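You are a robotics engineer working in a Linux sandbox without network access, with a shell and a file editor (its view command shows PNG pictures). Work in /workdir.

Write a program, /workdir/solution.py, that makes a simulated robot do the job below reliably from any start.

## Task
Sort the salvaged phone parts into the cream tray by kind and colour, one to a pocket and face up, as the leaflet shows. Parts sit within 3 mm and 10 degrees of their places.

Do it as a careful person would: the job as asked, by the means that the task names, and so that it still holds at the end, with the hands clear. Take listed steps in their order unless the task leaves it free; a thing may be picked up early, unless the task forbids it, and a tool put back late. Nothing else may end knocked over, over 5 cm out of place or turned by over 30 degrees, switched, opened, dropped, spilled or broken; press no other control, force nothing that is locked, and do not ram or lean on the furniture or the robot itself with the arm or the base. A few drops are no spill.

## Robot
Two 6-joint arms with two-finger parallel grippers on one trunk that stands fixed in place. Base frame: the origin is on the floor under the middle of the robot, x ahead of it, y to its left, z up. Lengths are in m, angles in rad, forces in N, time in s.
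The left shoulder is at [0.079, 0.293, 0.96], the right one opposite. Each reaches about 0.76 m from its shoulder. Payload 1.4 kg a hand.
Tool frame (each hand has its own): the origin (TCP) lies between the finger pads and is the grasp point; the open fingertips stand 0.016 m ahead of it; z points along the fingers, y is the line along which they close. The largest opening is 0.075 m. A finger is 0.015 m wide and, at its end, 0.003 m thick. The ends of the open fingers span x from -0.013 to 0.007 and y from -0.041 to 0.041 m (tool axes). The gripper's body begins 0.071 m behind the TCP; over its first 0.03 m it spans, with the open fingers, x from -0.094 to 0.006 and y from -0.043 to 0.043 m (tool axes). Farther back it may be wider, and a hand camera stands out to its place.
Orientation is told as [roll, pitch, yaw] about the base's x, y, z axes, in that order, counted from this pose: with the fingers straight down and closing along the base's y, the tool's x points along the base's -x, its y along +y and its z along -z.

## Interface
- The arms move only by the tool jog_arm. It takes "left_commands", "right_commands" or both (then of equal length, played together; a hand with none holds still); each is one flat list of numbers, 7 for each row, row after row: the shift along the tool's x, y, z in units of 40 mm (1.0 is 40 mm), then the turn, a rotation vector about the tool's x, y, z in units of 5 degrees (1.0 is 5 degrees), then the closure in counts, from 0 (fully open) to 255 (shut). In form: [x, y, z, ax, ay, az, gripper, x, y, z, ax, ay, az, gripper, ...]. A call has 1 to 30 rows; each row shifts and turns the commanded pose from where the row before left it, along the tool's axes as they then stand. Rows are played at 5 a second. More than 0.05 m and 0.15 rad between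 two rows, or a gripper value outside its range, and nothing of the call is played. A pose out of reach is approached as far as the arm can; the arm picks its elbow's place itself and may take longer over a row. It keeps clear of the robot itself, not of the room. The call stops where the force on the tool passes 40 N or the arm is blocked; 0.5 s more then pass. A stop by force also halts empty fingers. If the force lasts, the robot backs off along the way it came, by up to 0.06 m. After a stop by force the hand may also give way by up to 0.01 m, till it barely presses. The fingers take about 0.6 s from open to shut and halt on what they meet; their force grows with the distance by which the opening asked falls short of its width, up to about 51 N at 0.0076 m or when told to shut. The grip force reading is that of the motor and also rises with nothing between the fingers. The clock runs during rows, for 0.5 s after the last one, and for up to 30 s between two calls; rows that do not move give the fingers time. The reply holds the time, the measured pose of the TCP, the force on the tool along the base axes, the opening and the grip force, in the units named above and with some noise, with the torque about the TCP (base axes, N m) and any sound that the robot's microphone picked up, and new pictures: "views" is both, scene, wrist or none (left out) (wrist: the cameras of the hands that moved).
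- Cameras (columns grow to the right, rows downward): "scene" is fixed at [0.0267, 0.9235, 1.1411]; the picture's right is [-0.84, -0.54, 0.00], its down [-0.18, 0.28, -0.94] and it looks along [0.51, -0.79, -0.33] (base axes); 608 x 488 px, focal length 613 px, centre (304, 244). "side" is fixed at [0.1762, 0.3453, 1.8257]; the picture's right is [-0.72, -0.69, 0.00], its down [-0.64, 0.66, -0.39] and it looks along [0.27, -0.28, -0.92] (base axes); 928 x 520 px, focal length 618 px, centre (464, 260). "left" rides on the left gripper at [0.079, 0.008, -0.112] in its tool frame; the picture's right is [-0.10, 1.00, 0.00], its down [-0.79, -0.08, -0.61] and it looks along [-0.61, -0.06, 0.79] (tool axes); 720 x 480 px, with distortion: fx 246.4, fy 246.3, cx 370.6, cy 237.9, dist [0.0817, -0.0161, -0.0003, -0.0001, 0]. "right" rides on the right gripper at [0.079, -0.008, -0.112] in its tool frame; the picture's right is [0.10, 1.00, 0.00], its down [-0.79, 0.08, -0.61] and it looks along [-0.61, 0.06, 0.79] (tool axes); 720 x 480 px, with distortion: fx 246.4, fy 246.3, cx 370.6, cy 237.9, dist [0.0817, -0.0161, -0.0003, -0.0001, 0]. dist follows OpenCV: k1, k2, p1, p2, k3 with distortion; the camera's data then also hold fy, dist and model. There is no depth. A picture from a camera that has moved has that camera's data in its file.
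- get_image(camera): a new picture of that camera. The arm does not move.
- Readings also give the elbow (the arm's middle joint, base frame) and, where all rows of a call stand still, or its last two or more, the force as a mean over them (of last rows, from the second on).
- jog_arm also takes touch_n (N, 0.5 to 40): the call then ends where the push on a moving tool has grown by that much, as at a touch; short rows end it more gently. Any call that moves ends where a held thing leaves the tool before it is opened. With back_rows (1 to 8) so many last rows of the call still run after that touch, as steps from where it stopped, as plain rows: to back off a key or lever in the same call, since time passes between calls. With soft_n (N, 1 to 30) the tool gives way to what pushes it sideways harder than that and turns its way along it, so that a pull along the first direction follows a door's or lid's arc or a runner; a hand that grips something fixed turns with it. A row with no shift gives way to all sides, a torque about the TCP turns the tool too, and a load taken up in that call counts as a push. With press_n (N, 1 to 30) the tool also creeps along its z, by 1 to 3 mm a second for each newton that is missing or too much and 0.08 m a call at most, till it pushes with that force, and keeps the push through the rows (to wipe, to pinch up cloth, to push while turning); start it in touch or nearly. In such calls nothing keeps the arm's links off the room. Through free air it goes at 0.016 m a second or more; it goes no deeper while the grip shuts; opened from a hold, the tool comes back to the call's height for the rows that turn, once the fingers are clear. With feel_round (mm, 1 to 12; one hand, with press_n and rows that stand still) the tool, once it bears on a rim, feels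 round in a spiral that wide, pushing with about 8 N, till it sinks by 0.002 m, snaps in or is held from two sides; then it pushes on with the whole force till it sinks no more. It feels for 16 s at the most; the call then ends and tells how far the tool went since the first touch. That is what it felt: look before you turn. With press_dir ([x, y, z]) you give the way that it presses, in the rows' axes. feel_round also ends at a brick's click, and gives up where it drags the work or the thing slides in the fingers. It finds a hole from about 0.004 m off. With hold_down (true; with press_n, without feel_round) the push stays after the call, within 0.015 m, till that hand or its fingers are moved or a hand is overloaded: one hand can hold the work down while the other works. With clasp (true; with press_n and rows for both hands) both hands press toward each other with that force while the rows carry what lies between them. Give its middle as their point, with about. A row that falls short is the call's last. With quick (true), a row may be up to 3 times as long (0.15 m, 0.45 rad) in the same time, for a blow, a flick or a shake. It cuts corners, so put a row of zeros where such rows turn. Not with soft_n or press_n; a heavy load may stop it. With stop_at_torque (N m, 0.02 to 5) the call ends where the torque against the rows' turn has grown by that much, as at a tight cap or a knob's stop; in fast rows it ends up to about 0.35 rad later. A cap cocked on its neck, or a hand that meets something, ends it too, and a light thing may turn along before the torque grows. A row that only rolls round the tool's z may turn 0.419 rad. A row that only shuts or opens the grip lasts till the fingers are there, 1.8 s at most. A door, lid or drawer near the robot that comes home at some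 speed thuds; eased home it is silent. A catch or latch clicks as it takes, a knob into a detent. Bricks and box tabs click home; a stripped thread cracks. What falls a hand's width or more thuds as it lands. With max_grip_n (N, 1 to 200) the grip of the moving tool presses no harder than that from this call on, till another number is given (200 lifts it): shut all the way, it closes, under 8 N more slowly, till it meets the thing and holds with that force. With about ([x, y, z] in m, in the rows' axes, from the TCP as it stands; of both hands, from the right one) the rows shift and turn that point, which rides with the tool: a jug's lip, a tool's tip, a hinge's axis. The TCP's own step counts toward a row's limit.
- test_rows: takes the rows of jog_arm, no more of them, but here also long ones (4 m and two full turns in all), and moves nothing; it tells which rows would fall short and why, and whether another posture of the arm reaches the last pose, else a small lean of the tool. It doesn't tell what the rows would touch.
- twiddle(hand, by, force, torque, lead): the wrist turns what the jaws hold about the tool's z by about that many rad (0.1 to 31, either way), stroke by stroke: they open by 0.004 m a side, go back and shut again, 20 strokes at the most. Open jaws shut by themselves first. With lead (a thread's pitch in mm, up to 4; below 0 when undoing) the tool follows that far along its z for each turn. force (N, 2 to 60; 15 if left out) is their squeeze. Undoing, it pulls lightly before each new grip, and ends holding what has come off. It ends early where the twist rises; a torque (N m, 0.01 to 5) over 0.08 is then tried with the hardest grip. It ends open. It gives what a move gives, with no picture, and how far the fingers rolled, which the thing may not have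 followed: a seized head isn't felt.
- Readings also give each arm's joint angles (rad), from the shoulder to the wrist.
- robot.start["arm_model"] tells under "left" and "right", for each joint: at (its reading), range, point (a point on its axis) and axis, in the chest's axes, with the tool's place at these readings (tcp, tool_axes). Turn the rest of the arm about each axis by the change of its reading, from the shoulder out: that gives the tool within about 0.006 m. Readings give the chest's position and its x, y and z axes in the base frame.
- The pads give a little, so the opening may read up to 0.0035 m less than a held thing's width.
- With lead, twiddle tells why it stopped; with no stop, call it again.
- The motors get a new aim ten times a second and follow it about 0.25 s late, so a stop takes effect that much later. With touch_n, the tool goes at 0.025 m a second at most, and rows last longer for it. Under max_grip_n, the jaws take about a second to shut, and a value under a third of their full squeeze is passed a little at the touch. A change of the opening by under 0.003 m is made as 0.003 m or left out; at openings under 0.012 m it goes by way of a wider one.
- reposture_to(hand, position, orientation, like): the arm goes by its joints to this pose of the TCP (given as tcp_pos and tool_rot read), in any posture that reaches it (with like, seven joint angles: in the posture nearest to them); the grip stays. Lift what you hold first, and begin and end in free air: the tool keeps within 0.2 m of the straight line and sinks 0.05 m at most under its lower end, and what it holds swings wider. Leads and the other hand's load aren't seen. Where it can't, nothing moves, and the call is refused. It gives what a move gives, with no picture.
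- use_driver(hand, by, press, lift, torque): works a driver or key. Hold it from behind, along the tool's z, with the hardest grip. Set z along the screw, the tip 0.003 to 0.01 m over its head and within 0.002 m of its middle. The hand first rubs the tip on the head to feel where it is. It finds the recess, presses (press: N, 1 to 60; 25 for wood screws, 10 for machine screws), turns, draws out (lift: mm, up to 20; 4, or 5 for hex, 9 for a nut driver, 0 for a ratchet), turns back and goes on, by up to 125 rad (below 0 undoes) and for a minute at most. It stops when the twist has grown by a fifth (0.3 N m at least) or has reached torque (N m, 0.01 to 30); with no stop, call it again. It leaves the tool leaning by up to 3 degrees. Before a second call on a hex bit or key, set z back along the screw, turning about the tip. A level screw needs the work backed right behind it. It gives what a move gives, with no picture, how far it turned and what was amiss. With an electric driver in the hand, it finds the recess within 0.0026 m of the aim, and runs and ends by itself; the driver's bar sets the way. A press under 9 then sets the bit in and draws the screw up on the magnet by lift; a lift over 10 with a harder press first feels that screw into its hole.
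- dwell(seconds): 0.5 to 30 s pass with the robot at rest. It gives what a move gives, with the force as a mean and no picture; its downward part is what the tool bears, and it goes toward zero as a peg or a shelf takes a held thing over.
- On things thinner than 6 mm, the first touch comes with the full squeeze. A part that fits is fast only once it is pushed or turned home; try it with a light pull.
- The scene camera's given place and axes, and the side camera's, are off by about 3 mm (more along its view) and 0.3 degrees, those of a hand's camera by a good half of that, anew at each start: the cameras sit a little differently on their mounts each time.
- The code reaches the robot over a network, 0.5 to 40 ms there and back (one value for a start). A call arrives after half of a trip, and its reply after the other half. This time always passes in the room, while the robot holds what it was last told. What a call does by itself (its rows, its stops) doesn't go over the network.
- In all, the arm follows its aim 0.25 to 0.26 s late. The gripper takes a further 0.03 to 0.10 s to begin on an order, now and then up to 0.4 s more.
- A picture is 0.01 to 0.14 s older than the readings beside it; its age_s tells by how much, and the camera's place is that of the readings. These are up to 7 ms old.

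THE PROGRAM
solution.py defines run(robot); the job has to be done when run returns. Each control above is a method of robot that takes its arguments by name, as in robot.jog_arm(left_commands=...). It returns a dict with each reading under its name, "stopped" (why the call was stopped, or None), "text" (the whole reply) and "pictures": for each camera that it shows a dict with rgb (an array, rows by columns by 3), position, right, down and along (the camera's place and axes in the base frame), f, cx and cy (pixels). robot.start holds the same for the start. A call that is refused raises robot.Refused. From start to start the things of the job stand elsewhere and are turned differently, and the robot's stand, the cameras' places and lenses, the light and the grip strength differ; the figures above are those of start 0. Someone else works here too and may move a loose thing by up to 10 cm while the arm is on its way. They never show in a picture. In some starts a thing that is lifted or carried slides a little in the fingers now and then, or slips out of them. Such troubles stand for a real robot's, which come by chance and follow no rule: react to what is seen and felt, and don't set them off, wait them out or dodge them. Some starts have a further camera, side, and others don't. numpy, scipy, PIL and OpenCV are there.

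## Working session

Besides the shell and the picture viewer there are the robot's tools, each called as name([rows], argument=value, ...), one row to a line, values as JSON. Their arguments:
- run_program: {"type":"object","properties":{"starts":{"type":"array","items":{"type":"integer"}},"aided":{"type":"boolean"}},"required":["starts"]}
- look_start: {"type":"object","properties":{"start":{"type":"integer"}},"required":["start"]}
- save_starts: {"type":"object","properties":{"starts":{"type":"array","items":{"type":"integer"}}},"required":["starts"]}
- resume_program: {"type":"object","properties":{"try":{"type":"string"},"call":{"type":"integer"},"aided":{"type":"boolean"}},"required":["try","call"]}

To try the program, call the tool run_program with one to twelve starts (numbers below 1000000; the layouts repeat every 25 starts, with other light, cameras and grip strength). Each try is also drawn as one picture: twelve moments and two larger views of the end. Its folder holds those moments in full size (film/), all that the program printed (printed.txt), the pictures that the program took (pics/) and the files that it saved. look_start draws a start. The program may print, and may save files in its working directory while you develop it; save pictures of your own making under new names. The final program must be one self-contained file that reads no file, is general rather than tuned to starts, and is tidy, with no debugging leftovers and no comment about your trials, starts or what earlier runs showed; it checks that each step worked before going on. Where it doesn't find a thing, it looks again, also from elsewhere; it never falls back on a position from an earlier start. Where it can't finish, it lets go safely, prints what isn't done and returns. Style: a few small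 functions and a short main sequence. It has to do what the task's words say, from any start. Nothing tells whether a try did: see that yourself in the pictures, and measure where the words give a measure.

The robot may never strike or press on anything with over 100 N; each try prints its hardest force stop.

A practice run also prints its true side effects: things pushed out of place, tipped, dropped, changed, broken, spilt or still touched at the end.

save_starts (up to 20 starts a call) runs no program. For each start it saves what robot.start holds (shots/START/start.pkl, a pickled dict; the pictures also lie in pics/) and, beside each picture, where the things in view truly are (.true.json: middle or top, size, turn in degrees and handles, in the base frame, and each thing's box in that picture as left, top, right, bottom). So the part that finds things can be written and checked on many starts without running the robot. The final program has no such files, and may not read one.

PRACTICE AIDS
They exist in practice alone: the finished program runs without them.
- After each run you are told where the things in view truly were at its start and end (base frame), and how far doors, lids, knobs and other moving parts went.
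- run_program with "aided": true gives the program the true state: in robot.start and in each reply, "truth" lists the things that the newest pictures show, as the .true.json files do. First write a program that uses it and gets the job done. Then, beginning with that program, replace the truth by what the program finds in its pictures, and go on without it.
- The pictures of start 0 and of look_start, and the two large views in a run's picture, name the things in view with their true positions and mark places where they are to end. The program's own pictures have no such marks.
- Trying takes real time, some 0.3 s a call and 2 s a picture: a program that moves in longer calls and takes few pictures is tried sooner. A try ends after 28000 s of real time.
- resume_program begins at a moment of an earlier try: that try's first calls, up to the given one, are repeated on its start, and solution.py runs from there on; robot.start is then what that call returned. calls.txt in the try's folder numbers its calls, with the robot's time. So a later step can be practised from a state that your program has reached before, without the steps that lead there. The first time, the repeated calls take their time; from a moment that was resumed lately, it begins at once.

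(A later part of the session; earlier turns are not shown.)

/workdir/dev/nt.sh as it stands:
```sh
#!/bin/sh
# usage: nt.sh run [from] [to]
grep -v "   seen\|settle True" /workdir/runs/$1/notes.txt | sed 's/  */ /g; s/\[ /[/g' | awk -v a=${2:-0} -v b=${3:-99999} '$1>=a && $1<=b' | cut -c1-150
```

```bash
cd /workdir/dev; for s in 124 149 174 104; do echo == $s; ./nt.sh 040_start$s | grep "DRAW[ N]\[\|DRAWN\|SETUP\|FAILED\|LIES\|PLAN\|shut\|STOPPED\|TRAY\|in hand\|settle F" | head -70; done
```

```text
== 124
51 PLAN module [159.2 87.6 -7. -5.5 -5.2 896. ] 0.51 ('left', 50, 3, 3, 0.5) to [-155. -10. 785.4] s 0.8
63 shut 13.2 tip [158.7 89. -3.9]
66 in hand [-0.3 0.1 -0.2 0.1 -6.9 0.1] 0.51 wide [-1.6 2.2 15.7] 0.51 view 65
74 LIES module [2.7 -4.2 0.2 -3.4 -3.3 -21.1] False
74 PLAN module [-152.3 -14.2 -6.8 -4.5 -1.8 764.3] 0.56 ('left', 22, 3, 0, 0) to [-17.4 135.5 0. ] s 1.0
81 shut 13.2 tip [-152.2 -15.4 -1.1]
84 in hand [0.5 0.2 0.6 0.1 4.9 -0.5] 0.25 wide [4.4 2.5 -26.4] 0.7 view 83
91 LIES module [0.1 -1.1 0.1 -7.9 -3.8 1577.1] seated
91 PLAN green board [98.5 367.3 3. 10.6 -4.5 -2914.1] 0.43 ('left', 32, 2, 2, 0) to [-155. 165. 2356.2] s 1.3
101 shut 43.4 tip [102.6 369.4 0.2]
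104 in hand [0.9 0. 0. -17.1 2.8 18.2] 0.67 wide [1.5 -1. 7.6] 0.68 view 103
113 LIES green board [0.5 -0.9 -0.2 -1.7 -0.9 22.1] False
119 PLAN module [73.4 385.5 -4. 1.9 -6.5 310.9] 0.65 ('left', -27, 3, 1, -0.5) to [-17.4 97.3 0. ] s 2.1
127 shut 17.6 tip [75.8 402.4 5.3]
127 FAILED the fingers missed it
128 shut 17.6 tip [75.8 402.4 5.3]
136 PLAN module [68. 387.8 -3.8 -12.3 -8. 182. ] 0.59 ('left', 27, 1, 0, -0.5) to [-17.4 97.3 0. ] s 2.1
147 STOPPED stopped in row 1 (left hand): the held thing left the tool; the commanded pose is now the measured one
147 shut 13.2 tip [66.4 385.7 -2.3]
150 in hand [-1.3 0.1 -0.9 -0.6 -22.2 3.2] 0.59 wide [-1. -1.6 -28.1] 0.62 view 149
159 LIES module [0.4 -1. -0.1 1.3 -4.4 -1641.3] seated
159 PLAN module [15.4 423.7 -3.8 -208.5 -101.5 1142.6] 0.76 ('left', 22, 3, 0, 0) to [-68.5 135.5 0. ] s 1.7
165 shut 13.2 tip [14.2 425.6 -1. ]
168 in hand [1.9 -0. 1.1 3.6 -22.6 -2.2] 0.38 wide [4. 0.6 171.3] 0.63 view 167
177 LIES module [-0. 0.6 -0.1 -11.3 2. 1553.8] seated
177 PLAN module [-36.5 -380.2 0.1 -423.2 201.2 1076.8] 0.61 ('right', 8, 0, 0, 0) to [-155. -220. 0.] s 2.2
187 shut 13.6 tip [-41. -384.9 2. ]
190 in hand [-0. 0.1 -0.1 1.3 -13.1 -2. ] 0.39 wide [-0.8 -0.7 -276. ] 0.72 view 189
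196 LIES module [1. 0.4 0.1 -3.7 -3.4 -11.8] False
196 PLAN module [-154. -219.6 -6.9 -3.7 -3.4 -11.8] 0.76 ('right', 16, 0, 0, 0) to [-155. -10. 785.4] s 2.9
205 shut 13.2 tip [-157.6 -219.7 -5.7]
208 in hand [0.1 -0.1 -0.2 -0.3 3.8 -0.4] 0.62 wide [1.2 -1.9 13.6] 0.63 view 207
213 LIES module [0. 0.9 0.4 -2.6 -3.8 -10.1] False
213 PLAN module [-155. -9.1 -6.6 -3.9 -2.6 775.3] 0.63 ('left', 16, 3, 0, 0) to [-68.5 97.3 0. ] s 1.7
220 shut 13.6 tip [-157.9 -6.1 -5.2]
223 in hand [0.5 -0.1 0.2 -1.5 6.2 3.1] 0.56 wide [1. -0.9 -6.8] 0.58 view 222
235 LIES module [0. -0.7 -0. -6.4 -2.8 1578. ] seated
235 SETUP 10 152.5 True
244 shut 13.2 tip [-72.3 96.6 2.3]
247 in hand [1.1 -0.1 0.6 -0.1 -13.5 1.2] 0.63 wide [1.1 0.6 -23. ] 0.64 view 246
266 LIES module [-2.9 -2. 0.2 -11.7 2.7 1503.1] NOT SEATED
266 PLAN module [7.1 150.5 0.2 -11.7 2.7 1503.1] 0.56 ('left', 16, 3, 0, 0) to [-68.5 97.3 0. ] s 2.2
266 DRAW [7.1 150.5 0.2] [-10.2 -6.3 0. ]
269 shut 0.0 tip [2.7 149.7 30.3]
278 DRAWN [-4.3 -1.6 -0.1 8.7 -0.6 72.8]
278 PLAN module [2.8 148.9 0.1 -5.3 -4.7 1575.9] 0.6 ('left', 22, 3, 0, 0) to [-68.5 97.3 0. ] s 1.4
287 shut 13.2 tip [-2.1 150.3 0.4]
290 in hand [0.3 0. 0. 1.5 -15.3 -2.5] 0.57 wide [1.1 -1.4 -20.6] 0.59 view 289
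299 LIES module [0. 0. -0. -6.3 -4.9 1577.9] seated
== 149
51 PLAN module [159.1 87.8 -7. -4.3 -7.6 880.1] 0.53 ('left', 50, 3, 3, 0.5) to [-155. -10. 785.4] s 1.5
61 shut 17.7 tip [159.1 90.9 -5.2]
61 FAILED the fingers missed it
62 shut 17.7 tip [159.3 90.7 -4.7]
68 PLAN module [157.8 90.5 -6.8 -6.5 -3.9 938.6] 0.58 ('left', 50, 3, 3, 0.5) to [-155. -10. 785.4] s 0.8
78 shut 13.2 tip [158.5 91.2 -5.3]
81 in hand [0.2 -0.2 -0. -1.4 -10.2 2.5] 0.47 wide [0.7 -1. -28.8] 0.48 view 80
90 LIES module [-4.2 3.2 0.3 -8. -6.5 11.7] False
90 PLAN module [-159.2 -6.8 -6.7 -10.1 -3.1 797.1] 0.55 ('left', 22, 3, 0, 0) to [-17.4 135.5 0. ] s 1.3
97 shut 13.2 tip [-160.3 -6.2 -5.7]
100 in hand [-0.1 0. -0.4 -0.6 -30.5 1.7] 0.55 wide [1.3 -2.9 -22.5] 0.55 view 99
108 LIES module [0.1 -0.1 0.4 -0.5 -3.8 1559.1] seated
108 PLAN green board [99.1 367.5 3. 16.9 -7.9 -2921.4] 0.43 ('left', 32, 2, 2, 0) to [-155. 165. 2356.2] s 2.4
117 shut 43.2 tip [101.6 368.7 -0.4]
120 in hand [-1.1 -0. -0.8 -7.8 -1. 14.4] 0.66 wide [-0.9 -1.2 0.5] 0.67 view 119
128 LIES green board [-0.3 -0.1 -0. -1.3 -1.2 36.9] False
134 PLAN module [73. 385.5 -3.2 -1.5 -0.1 280.2] 0.6 ('left', 27, 3, 0, 0.5) to [-17.4 97.3 0. ] s 2.1
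144 shut 13.5 tip [71.8 391. 1.5]
148 in hand [1.5 -0.1 0.5 -1.2 -31.7 2.1] 0.57 wide [3. -2. -31.5] 0.6 view 147
159 LIES module [-2.8 0.1 1.3 178.9 190.6 1616. ] NOT SEATED
159 PLAN module [-20.2 97.4 1.3 178.9 190.6 1616. ] 0.47 ('left', 16, 3, 0, 0) to [-17.4 97.3 0. ] s 1.6
161 FAILED it is in its pocket after all
161 PLAN module [16.1 422.8 -5.1 -211. -142. 1156.7] 0.76 ('left', 22, 3, 3, 0) to [-68.5 135.5 0. ] s 1.8
167 shut 13.2 tip [14.7 424.6 -1.8]
170 in hand [1.3 -0.2 0.6 0.8 4. -2.3] 0.46 wide [2.2 -0.9 31.3] 0.5 view 169
178 LIES module [-1. -1. -0. -5.4 1.5 -13.3] seated
178 PLAN module [-37. -381.5 0.8 -186.2 690.1 2548. ] 0.76 ('right', 16, 3, 0, 0) to [-155. -220. 0.] s 2.1
187 shut 0.0 tip [-42.8 -383.6 4.6]
187 FAILED the fingers missed it
188 shut 0.0 tip [-42.8 -383.6 4.6]
196 PLAN module [-38.5 -378.4 -4.1 5.8 -6.6 -559.1] 0.66 ('right', 32, 1, 0, 0) to [-155. -10. 785.4] s 3.0
203 shut 13.2 tip [-41.2 -375.9 -2.6]
206 in hand [0.2 0.1 0.1 -0.8 -16.4 1.1] 0.59 wide [0.4 -0.3 -16.1] 0.58 view 205
212 LIES module [0. 0.3 0.3 6.4 1.2 -1565.5] False
212 PLAN module [-155. -9.7 -6.7 5.9 -1.3 -780.1] 0.6 ('left', 16, 0, 3, 0) to [-68.5 97.3 0. ] s 2.0
223 shut 13.5 tip [-158. -7. -4.9]
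226 in hand [1.7 -0. 0.9 -1.7 -20.9 5. ] 0.53 wide [1.7 0.8 -23.4] 0.54 view 225
234 LIES module [-0. -0.4 0.1 0.3 -3.6 -1495.6] seated
234 SETUP 10 152.5 True
242 shut 13.2 tip [-68.3 97.4 3.7]
245 in hand [1.2 0. 0.7 0.4 -20.5 1.5] 0.65 wide [1.5 0.3 -19.6] 0.6 view 244
261 LIES module [-1.3 -0.1 0.9 -2.7 -1.2 -39.8] seated
261 PLAN module [8.7 152.4 0.9 -2.7 -1.2 -39.8] 0.45 ('left', 0, 1, 3, 0) to [-68.5 97.3 0. ] s 2.2
261 DRAW [8.7 152.4 0.9] [-9.2 -7.8 0. ]
264 shut 1.0 tip [6.7 141.7 29.3]
273 DRAWN [-6.2 -6.2 -0.7 4.5 -0.3 80.3]
273 PLAN module [2.5 146.3 0.2 1.9 -1.5 40.5] 0.65 ('left', 27, 0, 3, 0) to [-68.5 97.3 0. ] s 1.7
279 shut 13.2 tip [1.5 146. 1.3]
282 in hand [0.2 -0.2 0.2 0.4 -18.7 -0.5] 0.5 wide [-0.5 1. -40.5] 0.51 view 281
291 LIES module [0.6 -0.1 0. -5. -4. -1572.4] seated
== 174
51 PLAN module [158.9 87.8 -7. -2.2 -9.3 918.1] 0.6 ('left', 50, 3, 3, 0.5) to [-155. -10. 785.4] s 0.8
61 shut 12.9 tip [160.7 91.1 -1.9]
64 in hand [2.2 0.1 1. 0.9 -11.7 -1.9] 0.46 wide [2.9 1.2 80. ] 0.47 view 63
69 LIES module [-2.5 2.8 0.2 -8.7 -4.7 -197.3] False
69 PLAN module [-157.5 -7.2 -6.8 -9.9 -1.1 588.1] 0.53 ('left', 22, 3, 0, 0) to [-17.4 135.5 0. ] s 1.0
76 shut 12.9 tip [-157.4 -6.9 -2.3]
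79 in hand [3. -0.1 1.4 0.9 -45.9 -2.9] 0.68 wide [3.7 0.9 -13. ] 0.66 view 78
87 LIES module [-0.3 -1.1 0. -10.3 1.8 1568.4] seated
87 PLAN green board [98.2 367.6 3. 11. -2.2 -2917. ] 0.44 ('left', 32, 2, 2, 0) to [-155. 165. 2356.2] s 1.4
93 shut 43.3 tip [98.9 369.5 -0.5]
96 in hand [-0.4 -0. -0.1 -22.9 -7.6 25.4] 0.64 wide [0. -0.7 -5.7] 0.69 view 95
104 LIES green board [0.6 -1. -0.1 -9.5 -0.3 9.9] False
110 PLAN module [72.1 385.3 -2.8 -2.6 4.1 252.8] 0.63 ('left', 27, 3, 0, 0.5) to [-17.4 97.3 0. ] s 1.9
120 shut 12.9 tip [73. 391.6 1. ]
124 in hand [0.4 -0.2 -0.1 -1.8 -40.3 0.7] 0.49 wide [1.6 -2. -58.5] 0.51 view 123
133 LIES module [0.2 0.3 0.1 -2.4 -6. 1573.8] seated
133 PLAN module [13.4 421.5 -2.6 -199.6 -96.2 1153.2] 0.76 ('left', 22, 3, 0, 0) to [-68.5 135.5 0. ] s 1.8
139 shut 13.7 tip [11.1 426.7 -0.7]
142 in hand [0.5 0. 0. 1.3 -26.2 0.5] 0.64 wide [1.3 -1.3 -25.9] 0.68 view 141
154 LIES module [-0.8 0.4 0.1 -6.3 -4.9 1595.4] seated
154 PLAN module [-36.8 -381.2 -0. -401.8 253.1 1089.3] 0.71 ('right', 16, 0, 0, 0) to [-155. -220. 0.] s 2.4
164 shut 13.7 tip [-40.1 -379.5 0.4]
167 in hand [-0.8 0. -0. -1. 83.2 -0.4] 0.44 wide [-0.2 -0.7 150.1] 0.51 view 166
184 LIES module [-7.7 -1.2 0.1 -1.2 -4.1 -35.8] False
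184 PLAN module [-162.7 -221.2 -6.9 -1.2 -4.1 -35.8] 0.6 ('right', 16, 0, 0, 0) to [-155. -10. 785.4] s 2.6
192 shut 13.3 tip [-167.3 -222.1 -7.2]
195 in hand [-1.4 0.1 -0.9 -1.4 1.2 2.6] 0.65 wide [-1.5 -0.9 -7.1] 0.65 view 194
200 LIES module [0.3 -1. 0.2 1.7 -7.9 -14.1] False
200 PLAN module [-154.7 -11. -6.8 -1.5 -8.1 771.3] 0.69 ('left', 16, 3, 0, 0) to [-68.5 97.3 0. ] s 1.9
207 shut 13.3 tip [-156.9 -8.8 -4.6]
210 in hand [1.1 -0.2 0.5 1.2 -5.3 -1.7] 0.57 wide [2.4 -2.3 -25.3] 0.59 view 209
219 LIES module [-0.2 0.1 0.2 -11.7 1. 1582.3] seated
219 SETUP 10 152.5 True
226 shut 13.3 tip [-72.2 97.5 2.8]
229 in hand [0. -0.2 -0.1 -0.8 -12.6 -0.4] 0.55 wide [0.3 -0.5 -16.9] 0.57 view 228
238 LIES module [-3.3 -0.4 0.1 -6.9 2.8 1590.2] NOT SEATED
238 PLAN module [6.7 152.1 0.1 -6.9 2.8 1590.2] 0.52 ('left', 0, 0, 3, 0) to [-68.5 97.3 0. ] s 1.2
238 DRAW [6.7 152.1 0.1] [-8.2 -8.7 0. ]
241 shut 0.0 tip [6.9 144.7 28.3]
252 DRAWN [-5.7 -7.3 0.2 7.2 -0.2 74.9]
252 PLAN module [0.9 144.8 0.3 -1.6 -3.3 1665.1] 0.59 ('left', 22, 3, 0, 0) to [-68.5 97.3 0. ] s 1.6
261 shut 13.3 tip [-0.6 144.2 2. ]
264 in hand [1.1 -0.1 0.5 0.6 -15. -0.4] 0.56 wide [3. -2.5 13.4] 0.56 view 263
272 LIES module [0.1 -0.2 0.3 -5.1 2.1 1574.2] seated
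== 104
51 PLAN module [-152.7 47. -6.9 6.6 -5. 302.9] 0.91 ('left', 8, 3, 0, 0) to [-17.4 135.5 0. ] s 1.8
60 shut 13.3 tip [-157.5 54.9 -6.4]
63 in hand [-1.9 0.1 -1.1 -0.4 9. 1.6] 0.5 wide [-1.2 -3.8 -102.3] 0.59 view 62
71 LIES module [1.1 0.1 0.1 -5.2 -2.9 1576.4] seated
71 PLAN module [31.1 310.9 -3.7 -8.6 -0.8 1624. ] 0.69 ('left', 16, 3, 0, 0) to [-17.4 97.3 0. ] s 1.1
77 shut 13.3 tip [29.1 311.1 -2.2]
80 in hand [1.6 0.2 0.6 -2.8 -27. 5.8] 0.59 wide [1.2 0.4 -117. ] 0.65 view 79
89 LIES module [-0.5 -0.9 0.6 -3.8 -2.2 1564.9] seated
89 PLAN module [-221.2 374.7 -6.8 -0.8 4.9 323.3] 0.94 ('left', 0, 1, 0, 0) to [-68.5 135.5 0. ] s 0.7
97 shut 13.5 tip [-220.6 367.4 -5.6]
100 in hand [-0.7 0.1 -0.2 -0.2 0.1 1. ] 0.52 wide [-1.5 0.9 -24.4] 0.54 view 99
108 LIES module [-0.5 -0.1 0.2 -4.1 -6.1 -1504.7] seated
108 PLAN module [234.3 -281.4 -7. -2.4 1.6 742.2] 0.64 ('right', 50, 0, 1, 0) to [-155. -10. 0.] s 2.8
121 shut 13.3 tip [237. -278.2 -6.8]
126 in hand [-0.5 0.3 -0.1 -5.9 6.1 3.2] 0.47 wide [0.3 -0.7 130. ] 0.57 view 125
154 settle False 16 [4.8 7.1 7.5 -24.3 1.3 17.6]
170 settle False 16 [5.2 6.9 7.2 -33.4 3.1 20.3]
186 settle False 16 [4.7 6.9 6.2 -33.6 -8.5 13.4]
202 settle False 16 [4.6 6.1 5.7 -26.8 -4.7 12.1]
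218 settle False 16 [4.5 5.3 5. -48. 0.4 10.6]
218 FAILED the hand did not settle
219 shut 13.5 tip [-150.2 -3.4 3.3]
239 settle False 16 [-9.5 -8.7 2.4 -47.4 62.8 -0.5]
254 TRAY MOVED [-152.4 24.2 0. 0. 0. -301.1]
258 PLAN module [-182.1 -43. 0.2 -3.8 2.5 1347.8] 0.71 ('left', 8, 2, 0, 0) to [-189. 137.4 -301.1] s 1.4
268 shut 13.3 tip [-181.7 -35.8 2.1]
271 in hand [0.5 0.1 0.1 1.1 -24.6 -0.4] 0.62 wide [1. -1. -41.] 0.62 view 270
280 LIES module [-0.2 0.9 0.3 -2. 16. 3141.4] seated
280 SETUP 10 152.5 True
291 shut 13.3 tip [-198.7 141.4 3.8]
294 in hand [-0.2 0.1 -0.2 -0.9 -5.7 2.4] 0.42 wide [-0.2 -0.2 -11.1] 0.44 view 293
306 LIES module [1. 3.9 1.5 -108.7 -322. 3035.6] NOT SEATED
306 PLAN module [-96.6 170.7 1.5 -54.3 -307.3 2737.7] 0.53 ('left', 0, 1, 0, 0) to [-189. 137.4 -301.1] s 1.9
317 shut 0.0 tip [-92.6 178.6 7.6]
317 FAILED the fingers missed it
318 shut 0.0 tip [-92.6 178.6 7.6]
326 PLAN module [-95.3 170.3 0.3 -1.9 8.6 1123.4] 0.62 ('left', 8, 0, 0, 0) to [-189. 137.4 -301.1] s 1.9
326 DRAW [-95.3 170.3 0.3] [-9.1 -7.9 0. ]
329 shut 0.0 tip [-98. 163. 31.]
339 DRAWN [-5.8 -9.4 0. 13.6 -6.6 41.8]
339 PLAN module [-101.1 160.9 0.4 6.4 -5. 1165.2] 0.6 ('left', 8, 3, 0, 0) to [-189. 137.4 -301.1] s 1.9
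350 shut 13.7 tip [-109.5 164.4 1.6]
353 in hand [0.6 0.1 -0. 2.3 -25.7 -3.5] 0.52 wide [2.9 -3.6 -14.9] 0.61 view 352
364 LIES module [-0.1 0.4 0.1 -4.3 7.6 1598.2] seated
```

```bash
cd /workdir/dev; ls; cat build.sh; wc -l p[0-9]_*.py; cat p7_moves.py
```

```text
F016left.pkl
F016right.pkl
F018left.pkl
F018right.pkl
S18.pkl
__pycache__
a.pkl
a1.py
a2.py
a3.py
a4.py
a5.py
a6.py
a7.py
allviews.pkl
allviews2.pkl
b.pkl
b1.py
b2.py
b3.py
b4.py
bak
build.sh
c.pkl
c1.py
c10.py
c11.py
c12.py
c13.py
c14.py
c15.py
c2.py
c3.py
c4.py
c5.py
c6.py
c7.py
c8.py
c9.py
core.py
core_old.py
corner.py
d0.txt
d1.py
d1.txt
d10.py
d11.py
d12.py
d13.py
d2.py
d3.py
d4.py
d5.py
d6.py
d7.py
d8.py
d9.py
det29.pkl
det35.pkl
det39.pkl
det43.pkl
det45.pkl
det47.pkl
drop.py
e.py
e1.py
e2.py
e3.py
e4.py
ed.py
edge.py
f1.py
f2.py
f3.py
f4.py
f5.py
f6.py
f7.py
fits.pkl
flip.py
g1.py
g29.png
g35.png
g39.png
g43.png
g45.png
g47.png
geo.py
h1.py
holders.pkl
hues.pkl
jarm.py
k1.py
k10.py
k11.py
k12.py
k2.py
k3.py
k4.py
k5.py
k6.py
k7.py
k8.py
k9.py
kin.py
l1.py
l10.py
l11.py
l12.py
l13.py
l14.py
l15.py
l16.py
l2.py
l3.py
l4.py
l5.py
l6.py
l7.py
l8.py
l9.py
leaf.png
lib.py
log.py
m1.png
m2.png
m20.py
m21.py
m22.py
m23.py
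m24.py
m25.py
m5.png
m6.png
mask_left.png
mask_right.png
mods.pkl
mods2.pkl
mont.py
n1.py
n2.py
n3.py
n4.py
n5.py
n6.py
nt.sh
o1.txt
o2.txt
p1_geometry.py
p2_vision.py
p3_tray.py
p4_arm.py
p5_scene.py
p6_plan.py
p7_moves.py
q1.py
q10.py
q11.py
q12.py
q13.py
q14.py
q15.py
q2.py
q20.py
q21.py
q22.py
q23.py
q24.py
q25.py
q26.py
q27.py
q28.py
q29.py
q3.py
q30.py
q31.py
q32.py
q33.py
q34.py
q35.py
q36.py
q37.py
q38.py
q39.py
q4.py
q40.py
q5.py
q6.py
q7.py
q8.py
q9.py
replay.py
rot.py
sm.sh
st.py
sub.py
t1.py
t10.py
t11.py
t12.py
t13.py
t2.py
t3.py
t4.py
t5.py
t6.py
t7.py
t8.py
t9.py
trayviews.pkl
truth.py
x_fric.py
x_ik.py
x_main.py
x_reach.py
x_survey.py
xarm.py
cd /workdir/dev; cat p[0-9]_*.py $1 log.py > ../solution.py; python -m py_compile ../solution.py
  223 p1_geometry.py
  297 p2_vision.py
   53 p3_tray.py
  229 p4_arm.py
  150 p5_scene.py
  128 p6_plan.py
  384 p7_moves.py
 1464 total


# ---------------------------------------------------------------- looking

def rise(arm):
    if (hovering(arm.T) - arm.T)[2, 3] < 0.008:
        return True
    if arm.joints(hovering(arm.T)) is None:
        return arm.step(np.array([0, -0.07, 0.02, 0, 0, 0]))
    return arm.go(hovering(arm.T))


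def travel(arm, H):
    return rise(arm) and arm.go(hovering(H), 0.006)


def park(arm):
    if not arm.parked:
        rise(arm)
        arm.parked = arm.go(hand(arm.base + [0.3, 0.45 * arm.sign, 0.86]), 0.03)


def take_turn(arms, arm):
    for other in arms:
        if other is not arm:
            park(other)
    arm.parked = False


def observe(arm, scene):
    """A picture, placed by the tray if that is in sight. What the arm's errors can't explain is a shift of the tray."""
    view = arm.look()
    seen, share, H = arm.sight(view, scene.landmarks())
    if share is not None and share < FOUND and view.T[2, 3] > 0.07:
        T = refind_tray(view, scene.tray, scene.dark_patches(), scene.landmarks())
        if T is not None:
            scene.move_tray(T)
            seen, share, H = arm.sight(view, scene.landmarks())
    if share is not None and share > FOUND:
        if not arm.learn(view, seen, H):
            shift = flattened(arm.reckoned(view)) @ inv(flattened(seen))
            scene.move_tray(shift @ scene.tray)
            seen = shift @ seen
        arm.adopt(view, seen, H)
        view.tray = scene.tray
    return view


def track(part, view, scene, *spreads):
    """Updates a part's pose from a close picture. False if it isn't there. Glare may take its colour away, but gives it no other."""
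    for spread in spreads:
        T, share = scene.locate(part, view, spread)
        colour = colour_of(part.kind, T, view)
        least = {MODULE: 0.42 if colour else 0.58, BEZEL_BACK: 0.22}.get(part.kind, 0.38)
        if share > least and colour in (part.colour, 'black', None):
            part.T, part.trust = T, share * 0.8
            return True
    return False


def calibrate(arm):
    """Finds the tray with this arm's camera, and so where the hand truly is and what colour cast the camera has."""
    for x, y, z in ((0.42, 0.05 + 0.08 * arm.sign, 0.93), (0.40, 0.05, 0.86), (0.36, 0.1 * arm.sign, 0.9), (0.46, 0.14 * arm.sign, 0.9)):
        arm.go(hand(arm.base + [x, y, z], 0, 0.15), 0.02)
        view = arm.look()
        T = find_tray(view) if arm.find_fingers(view) else None
        if T is not None:
            view.T = inv(T) @ view.T
            seen, share, H = arm.sight(view, MARKS)
            if share and share > FOUND and arm.learn(view, seen, H):
                arm.balance = white_balance(view)
                return True
    return False


def look_down(arm, scene, spots, yaw=0, height=0.06, slant=0):
    """Pictures from over these spots on the table, with the hand leaning by about slant."""
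    views = []
    for x, y in spots:
        poses = [hovering(hand([max(x, arm.base[0] + 0.26), y, height], yaw, lean)) for lean in LEANS[LEANS >= 0]]
        H = min(poses, key=lambda H: arm.strain(H) + (1 + 4 * slant) * abs(norm(H[:2, 2]) - slant))
        if arm.strain(H) < np.inf and rise(arm):
            arm.opening = WIDE
            views += [observe(arm, scene)] if arm.go(H, 0.012) else []
    return views


def look_around(arms, scene, T, yaws, slant=0):
    """Close pictures of a place from several sides, taken as they are asked for."""
    arm = arms[int(T[1, 3] < -0.04)]
    take_turn(arms, arm)
    for yaw in yaws:
        yield from look_down(arm, scene, [T[:2, 3]], yaw, 0.04 - 0.02 * slant, slant)


def examine(arms, scene, T):
    """Learns anew what lies at a place, and gives the pictures."""
    views = list(look_around(arms, scene, T, (0, 0.7, -0.7)))
    scene.forget(lambda part: gap(part.T, T) < 0.03)
    scene.examined.append(T)
    for view in views:
        scene.notice(view)
    return views


def check_face(arms, scene, part):
    """A holder that may have been dropped lies face down unless a slanting picture shows its recess."""
    if part.kind is HOLDER and scene.was_dropped(part):
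        if not any(shows_recess(view, part) for view in look_around(arms, scene, part.T, (0, 0.8, -0.8, 1.5, -1.5), 0.55)):
            part.kind, part.trust = HOLDER_BACK, 1


def survey(arm, scene):
    """Looks over this arm's half of the table, each time from other places, for its mat and the parts."""
    shift, yaw = ((0, 0), (0.025, 0.6), (-0.025, -0.6))[scene.surveys % 3]
    rows = enumerate((0.03, 0.2, 0.36) if arm.sign > 0 else (-0.09, -0.26, -0.42))
    spots = [(x, y + shift) for k, y in rows for x in np.linspace(-0.17 - shift, 0.63 + arm.base[0] if k else 0.04, 4 if k else 3)[::(-1) ** k]]
    views = look_down(arm, scene, spots, yaw)
    mat = find_mat(views)
    if mat is not None:
        scene.mats[arm.side] = mat
        scene.draw_ground()
    for view in views:
        scene.notice(view)


def search_table(arms, scene):
    scene.forget(lambda part: True)
    for arm in sorted(arms, key=lambda arm: arm.parked):
        take_turn(arms, arm)
        survey(arm, scene)
    scene.surveys += 1


def sits_well(scene, pocket, views):
    """Whether the nearest pictures of a pocket, taken together, show its part down on the floor. A holder reads a little high there."""
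    views = sorted((view for view in views if view.tray is scene.tray and view.shows_well(pocket)), key=lambda view: gap(view.T, pocket.T))[:4]
    if len(views) < 2:
        return False
    starts = [pocket.T] + [pocket.T @ pose([0, 0, WALL / 2], turn(tilt)) for tilt in 0.09 * np.r_[np.eye(3)[:2], -np.eye(3)[:2]]]
    T, share, _ = max((fit(pocket.edges, T, views, LYING, (5, 3, 2, 1.5)) for T in starts), key=lambda f: f[1])
    return share > 0.47 and replace(pocket, T=flattened(T)).fills(pocket) and T[2, 3] < (0.0015 if pocket.kind is HOLDER else 0.001)


def check_tray(arms, scene):
    """Looks at the seated parts again, closely if in doubt. One that doesn't sit well is taken to lie on a wall."""
    views = []
    for arm in sorted(arms, key=lambda arm: arm.parked):
        take_turn(arms, arm)
        spots = [apply(scene.tray, np.array([x, y, 0]))[:2] for y in ((0.11, 0.02) if arm.sign > 0 else (-0.1,)) for x in (-0.07, 0.04)]
        views += look_down(arm, scene, spots)
    for pocket, well in [(pocket, sits_well(scene, pocket, views)) for pocket in scene.pockets if scene.filling(pocket)]:
        if not well:
            scene.parts.remove(scene.filling(pocket))
            well = sits_well(scene, pocket, views + examine(arms, scene, pocket.T))
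        if part := scene.filling(pocket):
            check_face(arms, scene, part)
            if not well:
                part.T, part.trust = raised(part.T, WALL), 1


# ---------------------------------------------------------------- moving parts

class Failed(Exception):
    pass


def need(condition, trouble):
    if not condition:
        raise Failed(trouble)


def holding(grip):
    return grip.arm.opening == 0 and abs(grip.arm.width - grip.width + 0.001) < 0.003


def in_hand(part, grip, view, guess):
    """The held part's pose in the tool's frame. It is looked for farther off if it seems to have slid."""
    view = copy(view)
    view.T, fits = grip.arm.mount, []
    for spread in (1, 4):
        sigma = np.array([0.001, 0.0005 / spread, 0.001, 0.015, 0.04, 0.015]) * spread
        fits.append(fit(part.edges, guess, [view], sigma, (5 * spread, 5, 3, 2, 1.5)))
    held, share, _ = fits[int(fits[1][1] > max(0.5, fits[0][1] + 0.08))]
    need(share > 0.22, 'it is not seen in the hand')
    return held


def squared(held):
    """A part's pose in the tool's frame after the fingers have centred it and turned it square to their pads."""
    side = max((held[:3, i] * s for i in (0, 1) for s in (1, -1)), key=lambda axis: axis[1])
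    return pose(held[:3, 3] * [1, 0, 1], turn(np.cross(side, [0, 1, 0])) @ held[:3, :3])


def levelling(arm, H, held):
    """The hand's axes near the pose H that bring a part which has pivoted between the pads as near to level as the arm allows."""
    tilt = np.cross((H @ held)[:3, 2], [0, 0, 1]) @ H[:3, 1]
    poses = [H @ pose(TIP) @ pose(np.zeros(3), turn([0, share * tilt, 0])) @ pose(-TIP) for share in (1, 0.7, 0.4) if abs(tilt) > 0.15]
    return next((T for T in poses if arm.strain(T) < np.inf), H)[:3, :3]


def pick(scene, part, grip):
    """Lifts a part and gives its pose in the hand."""
    arm = grip.arm
    _, H, lift, room = grip.around(part.T, scene.heights(part), scene.rooms(part.T))
    arm.opening = grip.span + 2 * room
    need(travel(arm, H), 'the hand did not get there')
    need(track(part, observe(arm, scene), scene, 0.004, 0.008), 'it is not there')
    need(part in scene.loose() or scene.was_examined(part), 'it is in its pocket after all')
    for close in (False, True):
        if close and unit(apply(arm.T, CAMERA) - part.T[:3, 3]) @ part.T[:3, 2] > 0.45:
            track(part, observe(arm, scene), scene, 0.002)
        error = part.T[2, 3] - scene.height(part.T[:3, 3])
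        if abs(error) < 0.004 and part.T[2, 2] > 0.997 and not scene.in_tray(part.T):
            part.T, arm.fix = raised(part.T, -error), raised(arm.fix, -error)
        _, H, lift, _ = grip.around(part.T, scene.heights(part), [room])
        above, within = (0.003 * (lift > 0), 0.0003 + room / 4) if close else (0.01, 0.003)
        need(arm.settle(raised(H, lift + above), within, 0.001 + above / 5), 'the hand did not settle')
    for _ in range(3 * (lift > 0)):
        arm.go(raised(H, lift - 0.002 * (not part.kind.tall)), tries=1)
        if arm.miss(H)[2] + lift > -0.001:
            break
    held = squared(inv(arm.T) @ part.T)
    arm.shut()
    need(holding(grip), 'the fingers missed it')
    part.trust = 0
    need((not scene.under_rim(part) or arm.go(pose(scene.way_out(part)) @ raised(arm.T, 0.002))) and rise(arm), 'it slipped')
    return held


def draw_out(scene, part, grip):
    """Draws a module that the fingers can't get round toward open ground, with their shut tips resting lightly on it."""
    arm, shift = grip.arm, scene.way_out(part)
    arm.opening = grip.width + 0.01
    need(travel(arm, grip.on(part.T)), 'the hand did not get there')
    need(track(part, observe(arm, scene), scene, 0.004, 0.008), 'it is not there')
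    H = pose(-shift / 6) @ raised(grip.on(part.T), (part.kind.size[2] - part.kind.tips[0]) * MM)
    arm.shut()
    need(arm.settle(raised(H, 0.004), 0.001, 0.002), 'the hand did not settle')
    for share in np.arange(0, 3.1, 0.5):
        if gap(arm.T, H) < norm(shift):
            arm.go(pose(share * shift) @ raised(H, -0.0025), tries=1)
    rise(arm)
    arm.open(grip.width + 0.01)
    part.T = pose(shift / 2) @ part.T
    need(track(part, observe(arm, scene), scene, 0.004, 0.008), 'it is not where it was drawn')


def place(scene, part, grip, held, goal):
    """Lets the held part go as low over its goal as the fingers can, and looks how it lies."""
    arm, exact = grip.arm, goal in scene.pockets
    for higher in (0, 0.02, 0.04):
        H = raised(hovering(grip.on(goal.T)), higher)
        need(travel(arm, H) and holding(grip), 'it did not get there')
        view = observe(arm, scene)
        if seen := not exact or view.tray is not None and gap(grip.on(goal.T), H) < 0.01:
            break
    need(seen, 'the tray is not seen')
    held = in_hand(part, grip, view, held)
    R = levelling(arm, grip.on(goal.T), held)
    if R[:, 2] @ arm.T[:3, 2] < 0.995:
        need(travel(arm, pose(goal.T[:3, 3] - R @ held[:3, 3], R)), 'it did not get there')
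    for attempt in range(6):
        above, within = 0.005 * (attempt == 0), 0.0009 + 0.0001 * attempt if exact else 0.005
        H, heights = pose(goal.T[:3, 3] - R @ held[:3, 3], R), np.maximum(scene.heights(part), WALL if exact else TABLE)
        lowest = apply(H @ held, np.c_[part.outline() * MM, np.zeros(24)])[:, 2].min() - goal.T[2, 3]
        H = raised(H, max(0.0025 - grip.headroom(heights, H, 0.004), 0.002 - lowest))
        if there := norm(arm.miss(H)[:2]) < within and abs(arm.miss(H)[2]) < (0.002 if exact else 0.003):
            break
        arm.settle(raised(H, above), 0.6 * within + above / 5, 0.0012 + above / 5)
        need(holding(grip), 'it slipped')
        if exact:
            observe(arm, scene)
    need(there, 'the hand did not settle')
    let_go(scene, part, arm, held)
    need(track(part, observe(arm, scene), scene, 0.004), 'it is not where it was put')


def let_go(scene, part, arm, held):
    part.T = flattened(arm.T @ held, scene.height((arm.T @ held)[:3, 3]))
    arm.open(0.007)
    rise(arm)


def put_down(scene, part, grip):
    """Lets go of what the hand holds as low as it can, at a free place if it can get to one."""
    arm, heights = grip.arm, scene.heights(part)
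    poses = [grip.on(T @ level([0, 0, 0], yaw)) for T in free_rests(heights) for yaw in np.radians(range(0, 360, 30))]
    H = min(poses, key=lambda H: arm.strain(hovering(H)) - 200 * grip.headroom(heights, H, 0.003) + 2 * gap(H, np.eye(4)), default=arm.T)
    if arm.strain(hovering(H)) < np.inf and travel(arm, H):
        observe(arm, scene)
    arm.settle(raised(arm.T, 0.003 - grip.headroom(heights, arm.T, 0.003)), 0.005, 0.002)
    let_go(scene, part, arm, inv(grip.on(np.eye(4))))


def give_up(scene, part, grip):
    """Frees the hand after a mishap, and notes its pose so that the next try goes another way."""
    arm = grip.arm
    arm.mishaps.append(arm.T)
    if arm.opening == 0:
        arm.shut()
        if part.trust == 0 and arm.width > 0.005:
            put_down(scene, part, grip)
        else:
            part.T = flattened(arm.T @ pose(TIP))
            arm.open(0.007)


def carry(arms, scene, part, pocket):
    """Takes a part one move toward its pocket, or aside. After a mishap it lets go safely and finds out where things are."""
    check_face(arms, scene, part)
    first, last, goal = plan(arms, scene, part, pocket if part.T[2, 2] > 0.95 else None)
    origin = part.T
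    try:
        need(first, 'no grip reaches it')
        take_turn(arms, first.arm)
        if part.kind.tall and scene.way_out(part).any() and first.around(part.T, scene.heights(part), scene.rooms(part.T))[0] > HEMMED_IN:
            draw_out(scene, part, first)
        elif part.kind.tumbled and goal is pocket:
            pick(scene, part, first)
            put_down(scene, part, last)
            find_again(arms, scene, part)
        else:
            place(scene, part, last, pick(scene, part, first), goal)
    except Failed as trouble:
        print(f'Trouble with a {part}: {trouble}.')
        if first:
            give_up(scene, part, last)
        find_again(arms, scene, part)
    if not pocket and gap(part.T, origin) > 0.01:
        examine(arms, scene, origin)


def find_again(arms, scene, part):
    """Looks for a part where it was last, and failing that on the whole table."""
    if part in scene.loose():
        scene.parts.remove(part)
        scene.dropped.append(part)
        missing = scene.missing(part)
        examine(arms, scene, part.T)
        if scene.missing(part) >= max(missing, 1):
            search_table(arms, scene)


def fill(arms, scene, pocket):
    """Gets a part into this pocket, clearing the way for it and searching the table once if need be."""
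    part, searched = None, False
    for _ in range(10):
        if scene.filling(pocket):
            return
        if part not in scene.loose():
            alike = [part for part in scene.loose() if part.like(pocket)]
            part = min(alike, key=lambda part: gap(part.T, pocket.T) - 20 * min(part.trust, 0.33), default=None)
        if part and part.trust <= SURE:
            examine(arms, scene, part.T)
        elif other := scene.in_the_way(part, pocket) if part else pocket.kind is not MODULE and scene.cover():
            carry(arms, scene, other, None)
        elif part:
            on_another = part.touches(pocket, 0) and scene.missing(part) and scene.was_dropped(part)
            carry(arms, scene, part, None if on_another else pocket)
        elif not searched:
            search_table(arms, scene)
            searched = True


def run(robot):
    scene, arms = Scene(), [Arm(robot, side) for side in ('left', 'right')]
    for arm in arms:
        take_turn(arms, arm)
        if not calibrate(arm):
            print('Not done: the tray was not found, so no part was sorted.')
            return
        survey(arm, scene)
    scene.surveys += 1
    for _ in range(4):
        for pocket in scene.pockets:
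            fill(arms, scene, pocket)
        check_tray(arms, scene)
        empty = [str(pocket) for pocket in scene.pockets if not scene.filling(pocket)]
        if not empty:
            break
    for arm in arms:
        park(arm)
    print(f'Not done: no {", ".join(empty)} in its pocket.' if empty else 'All parts are in their pockets.')
```

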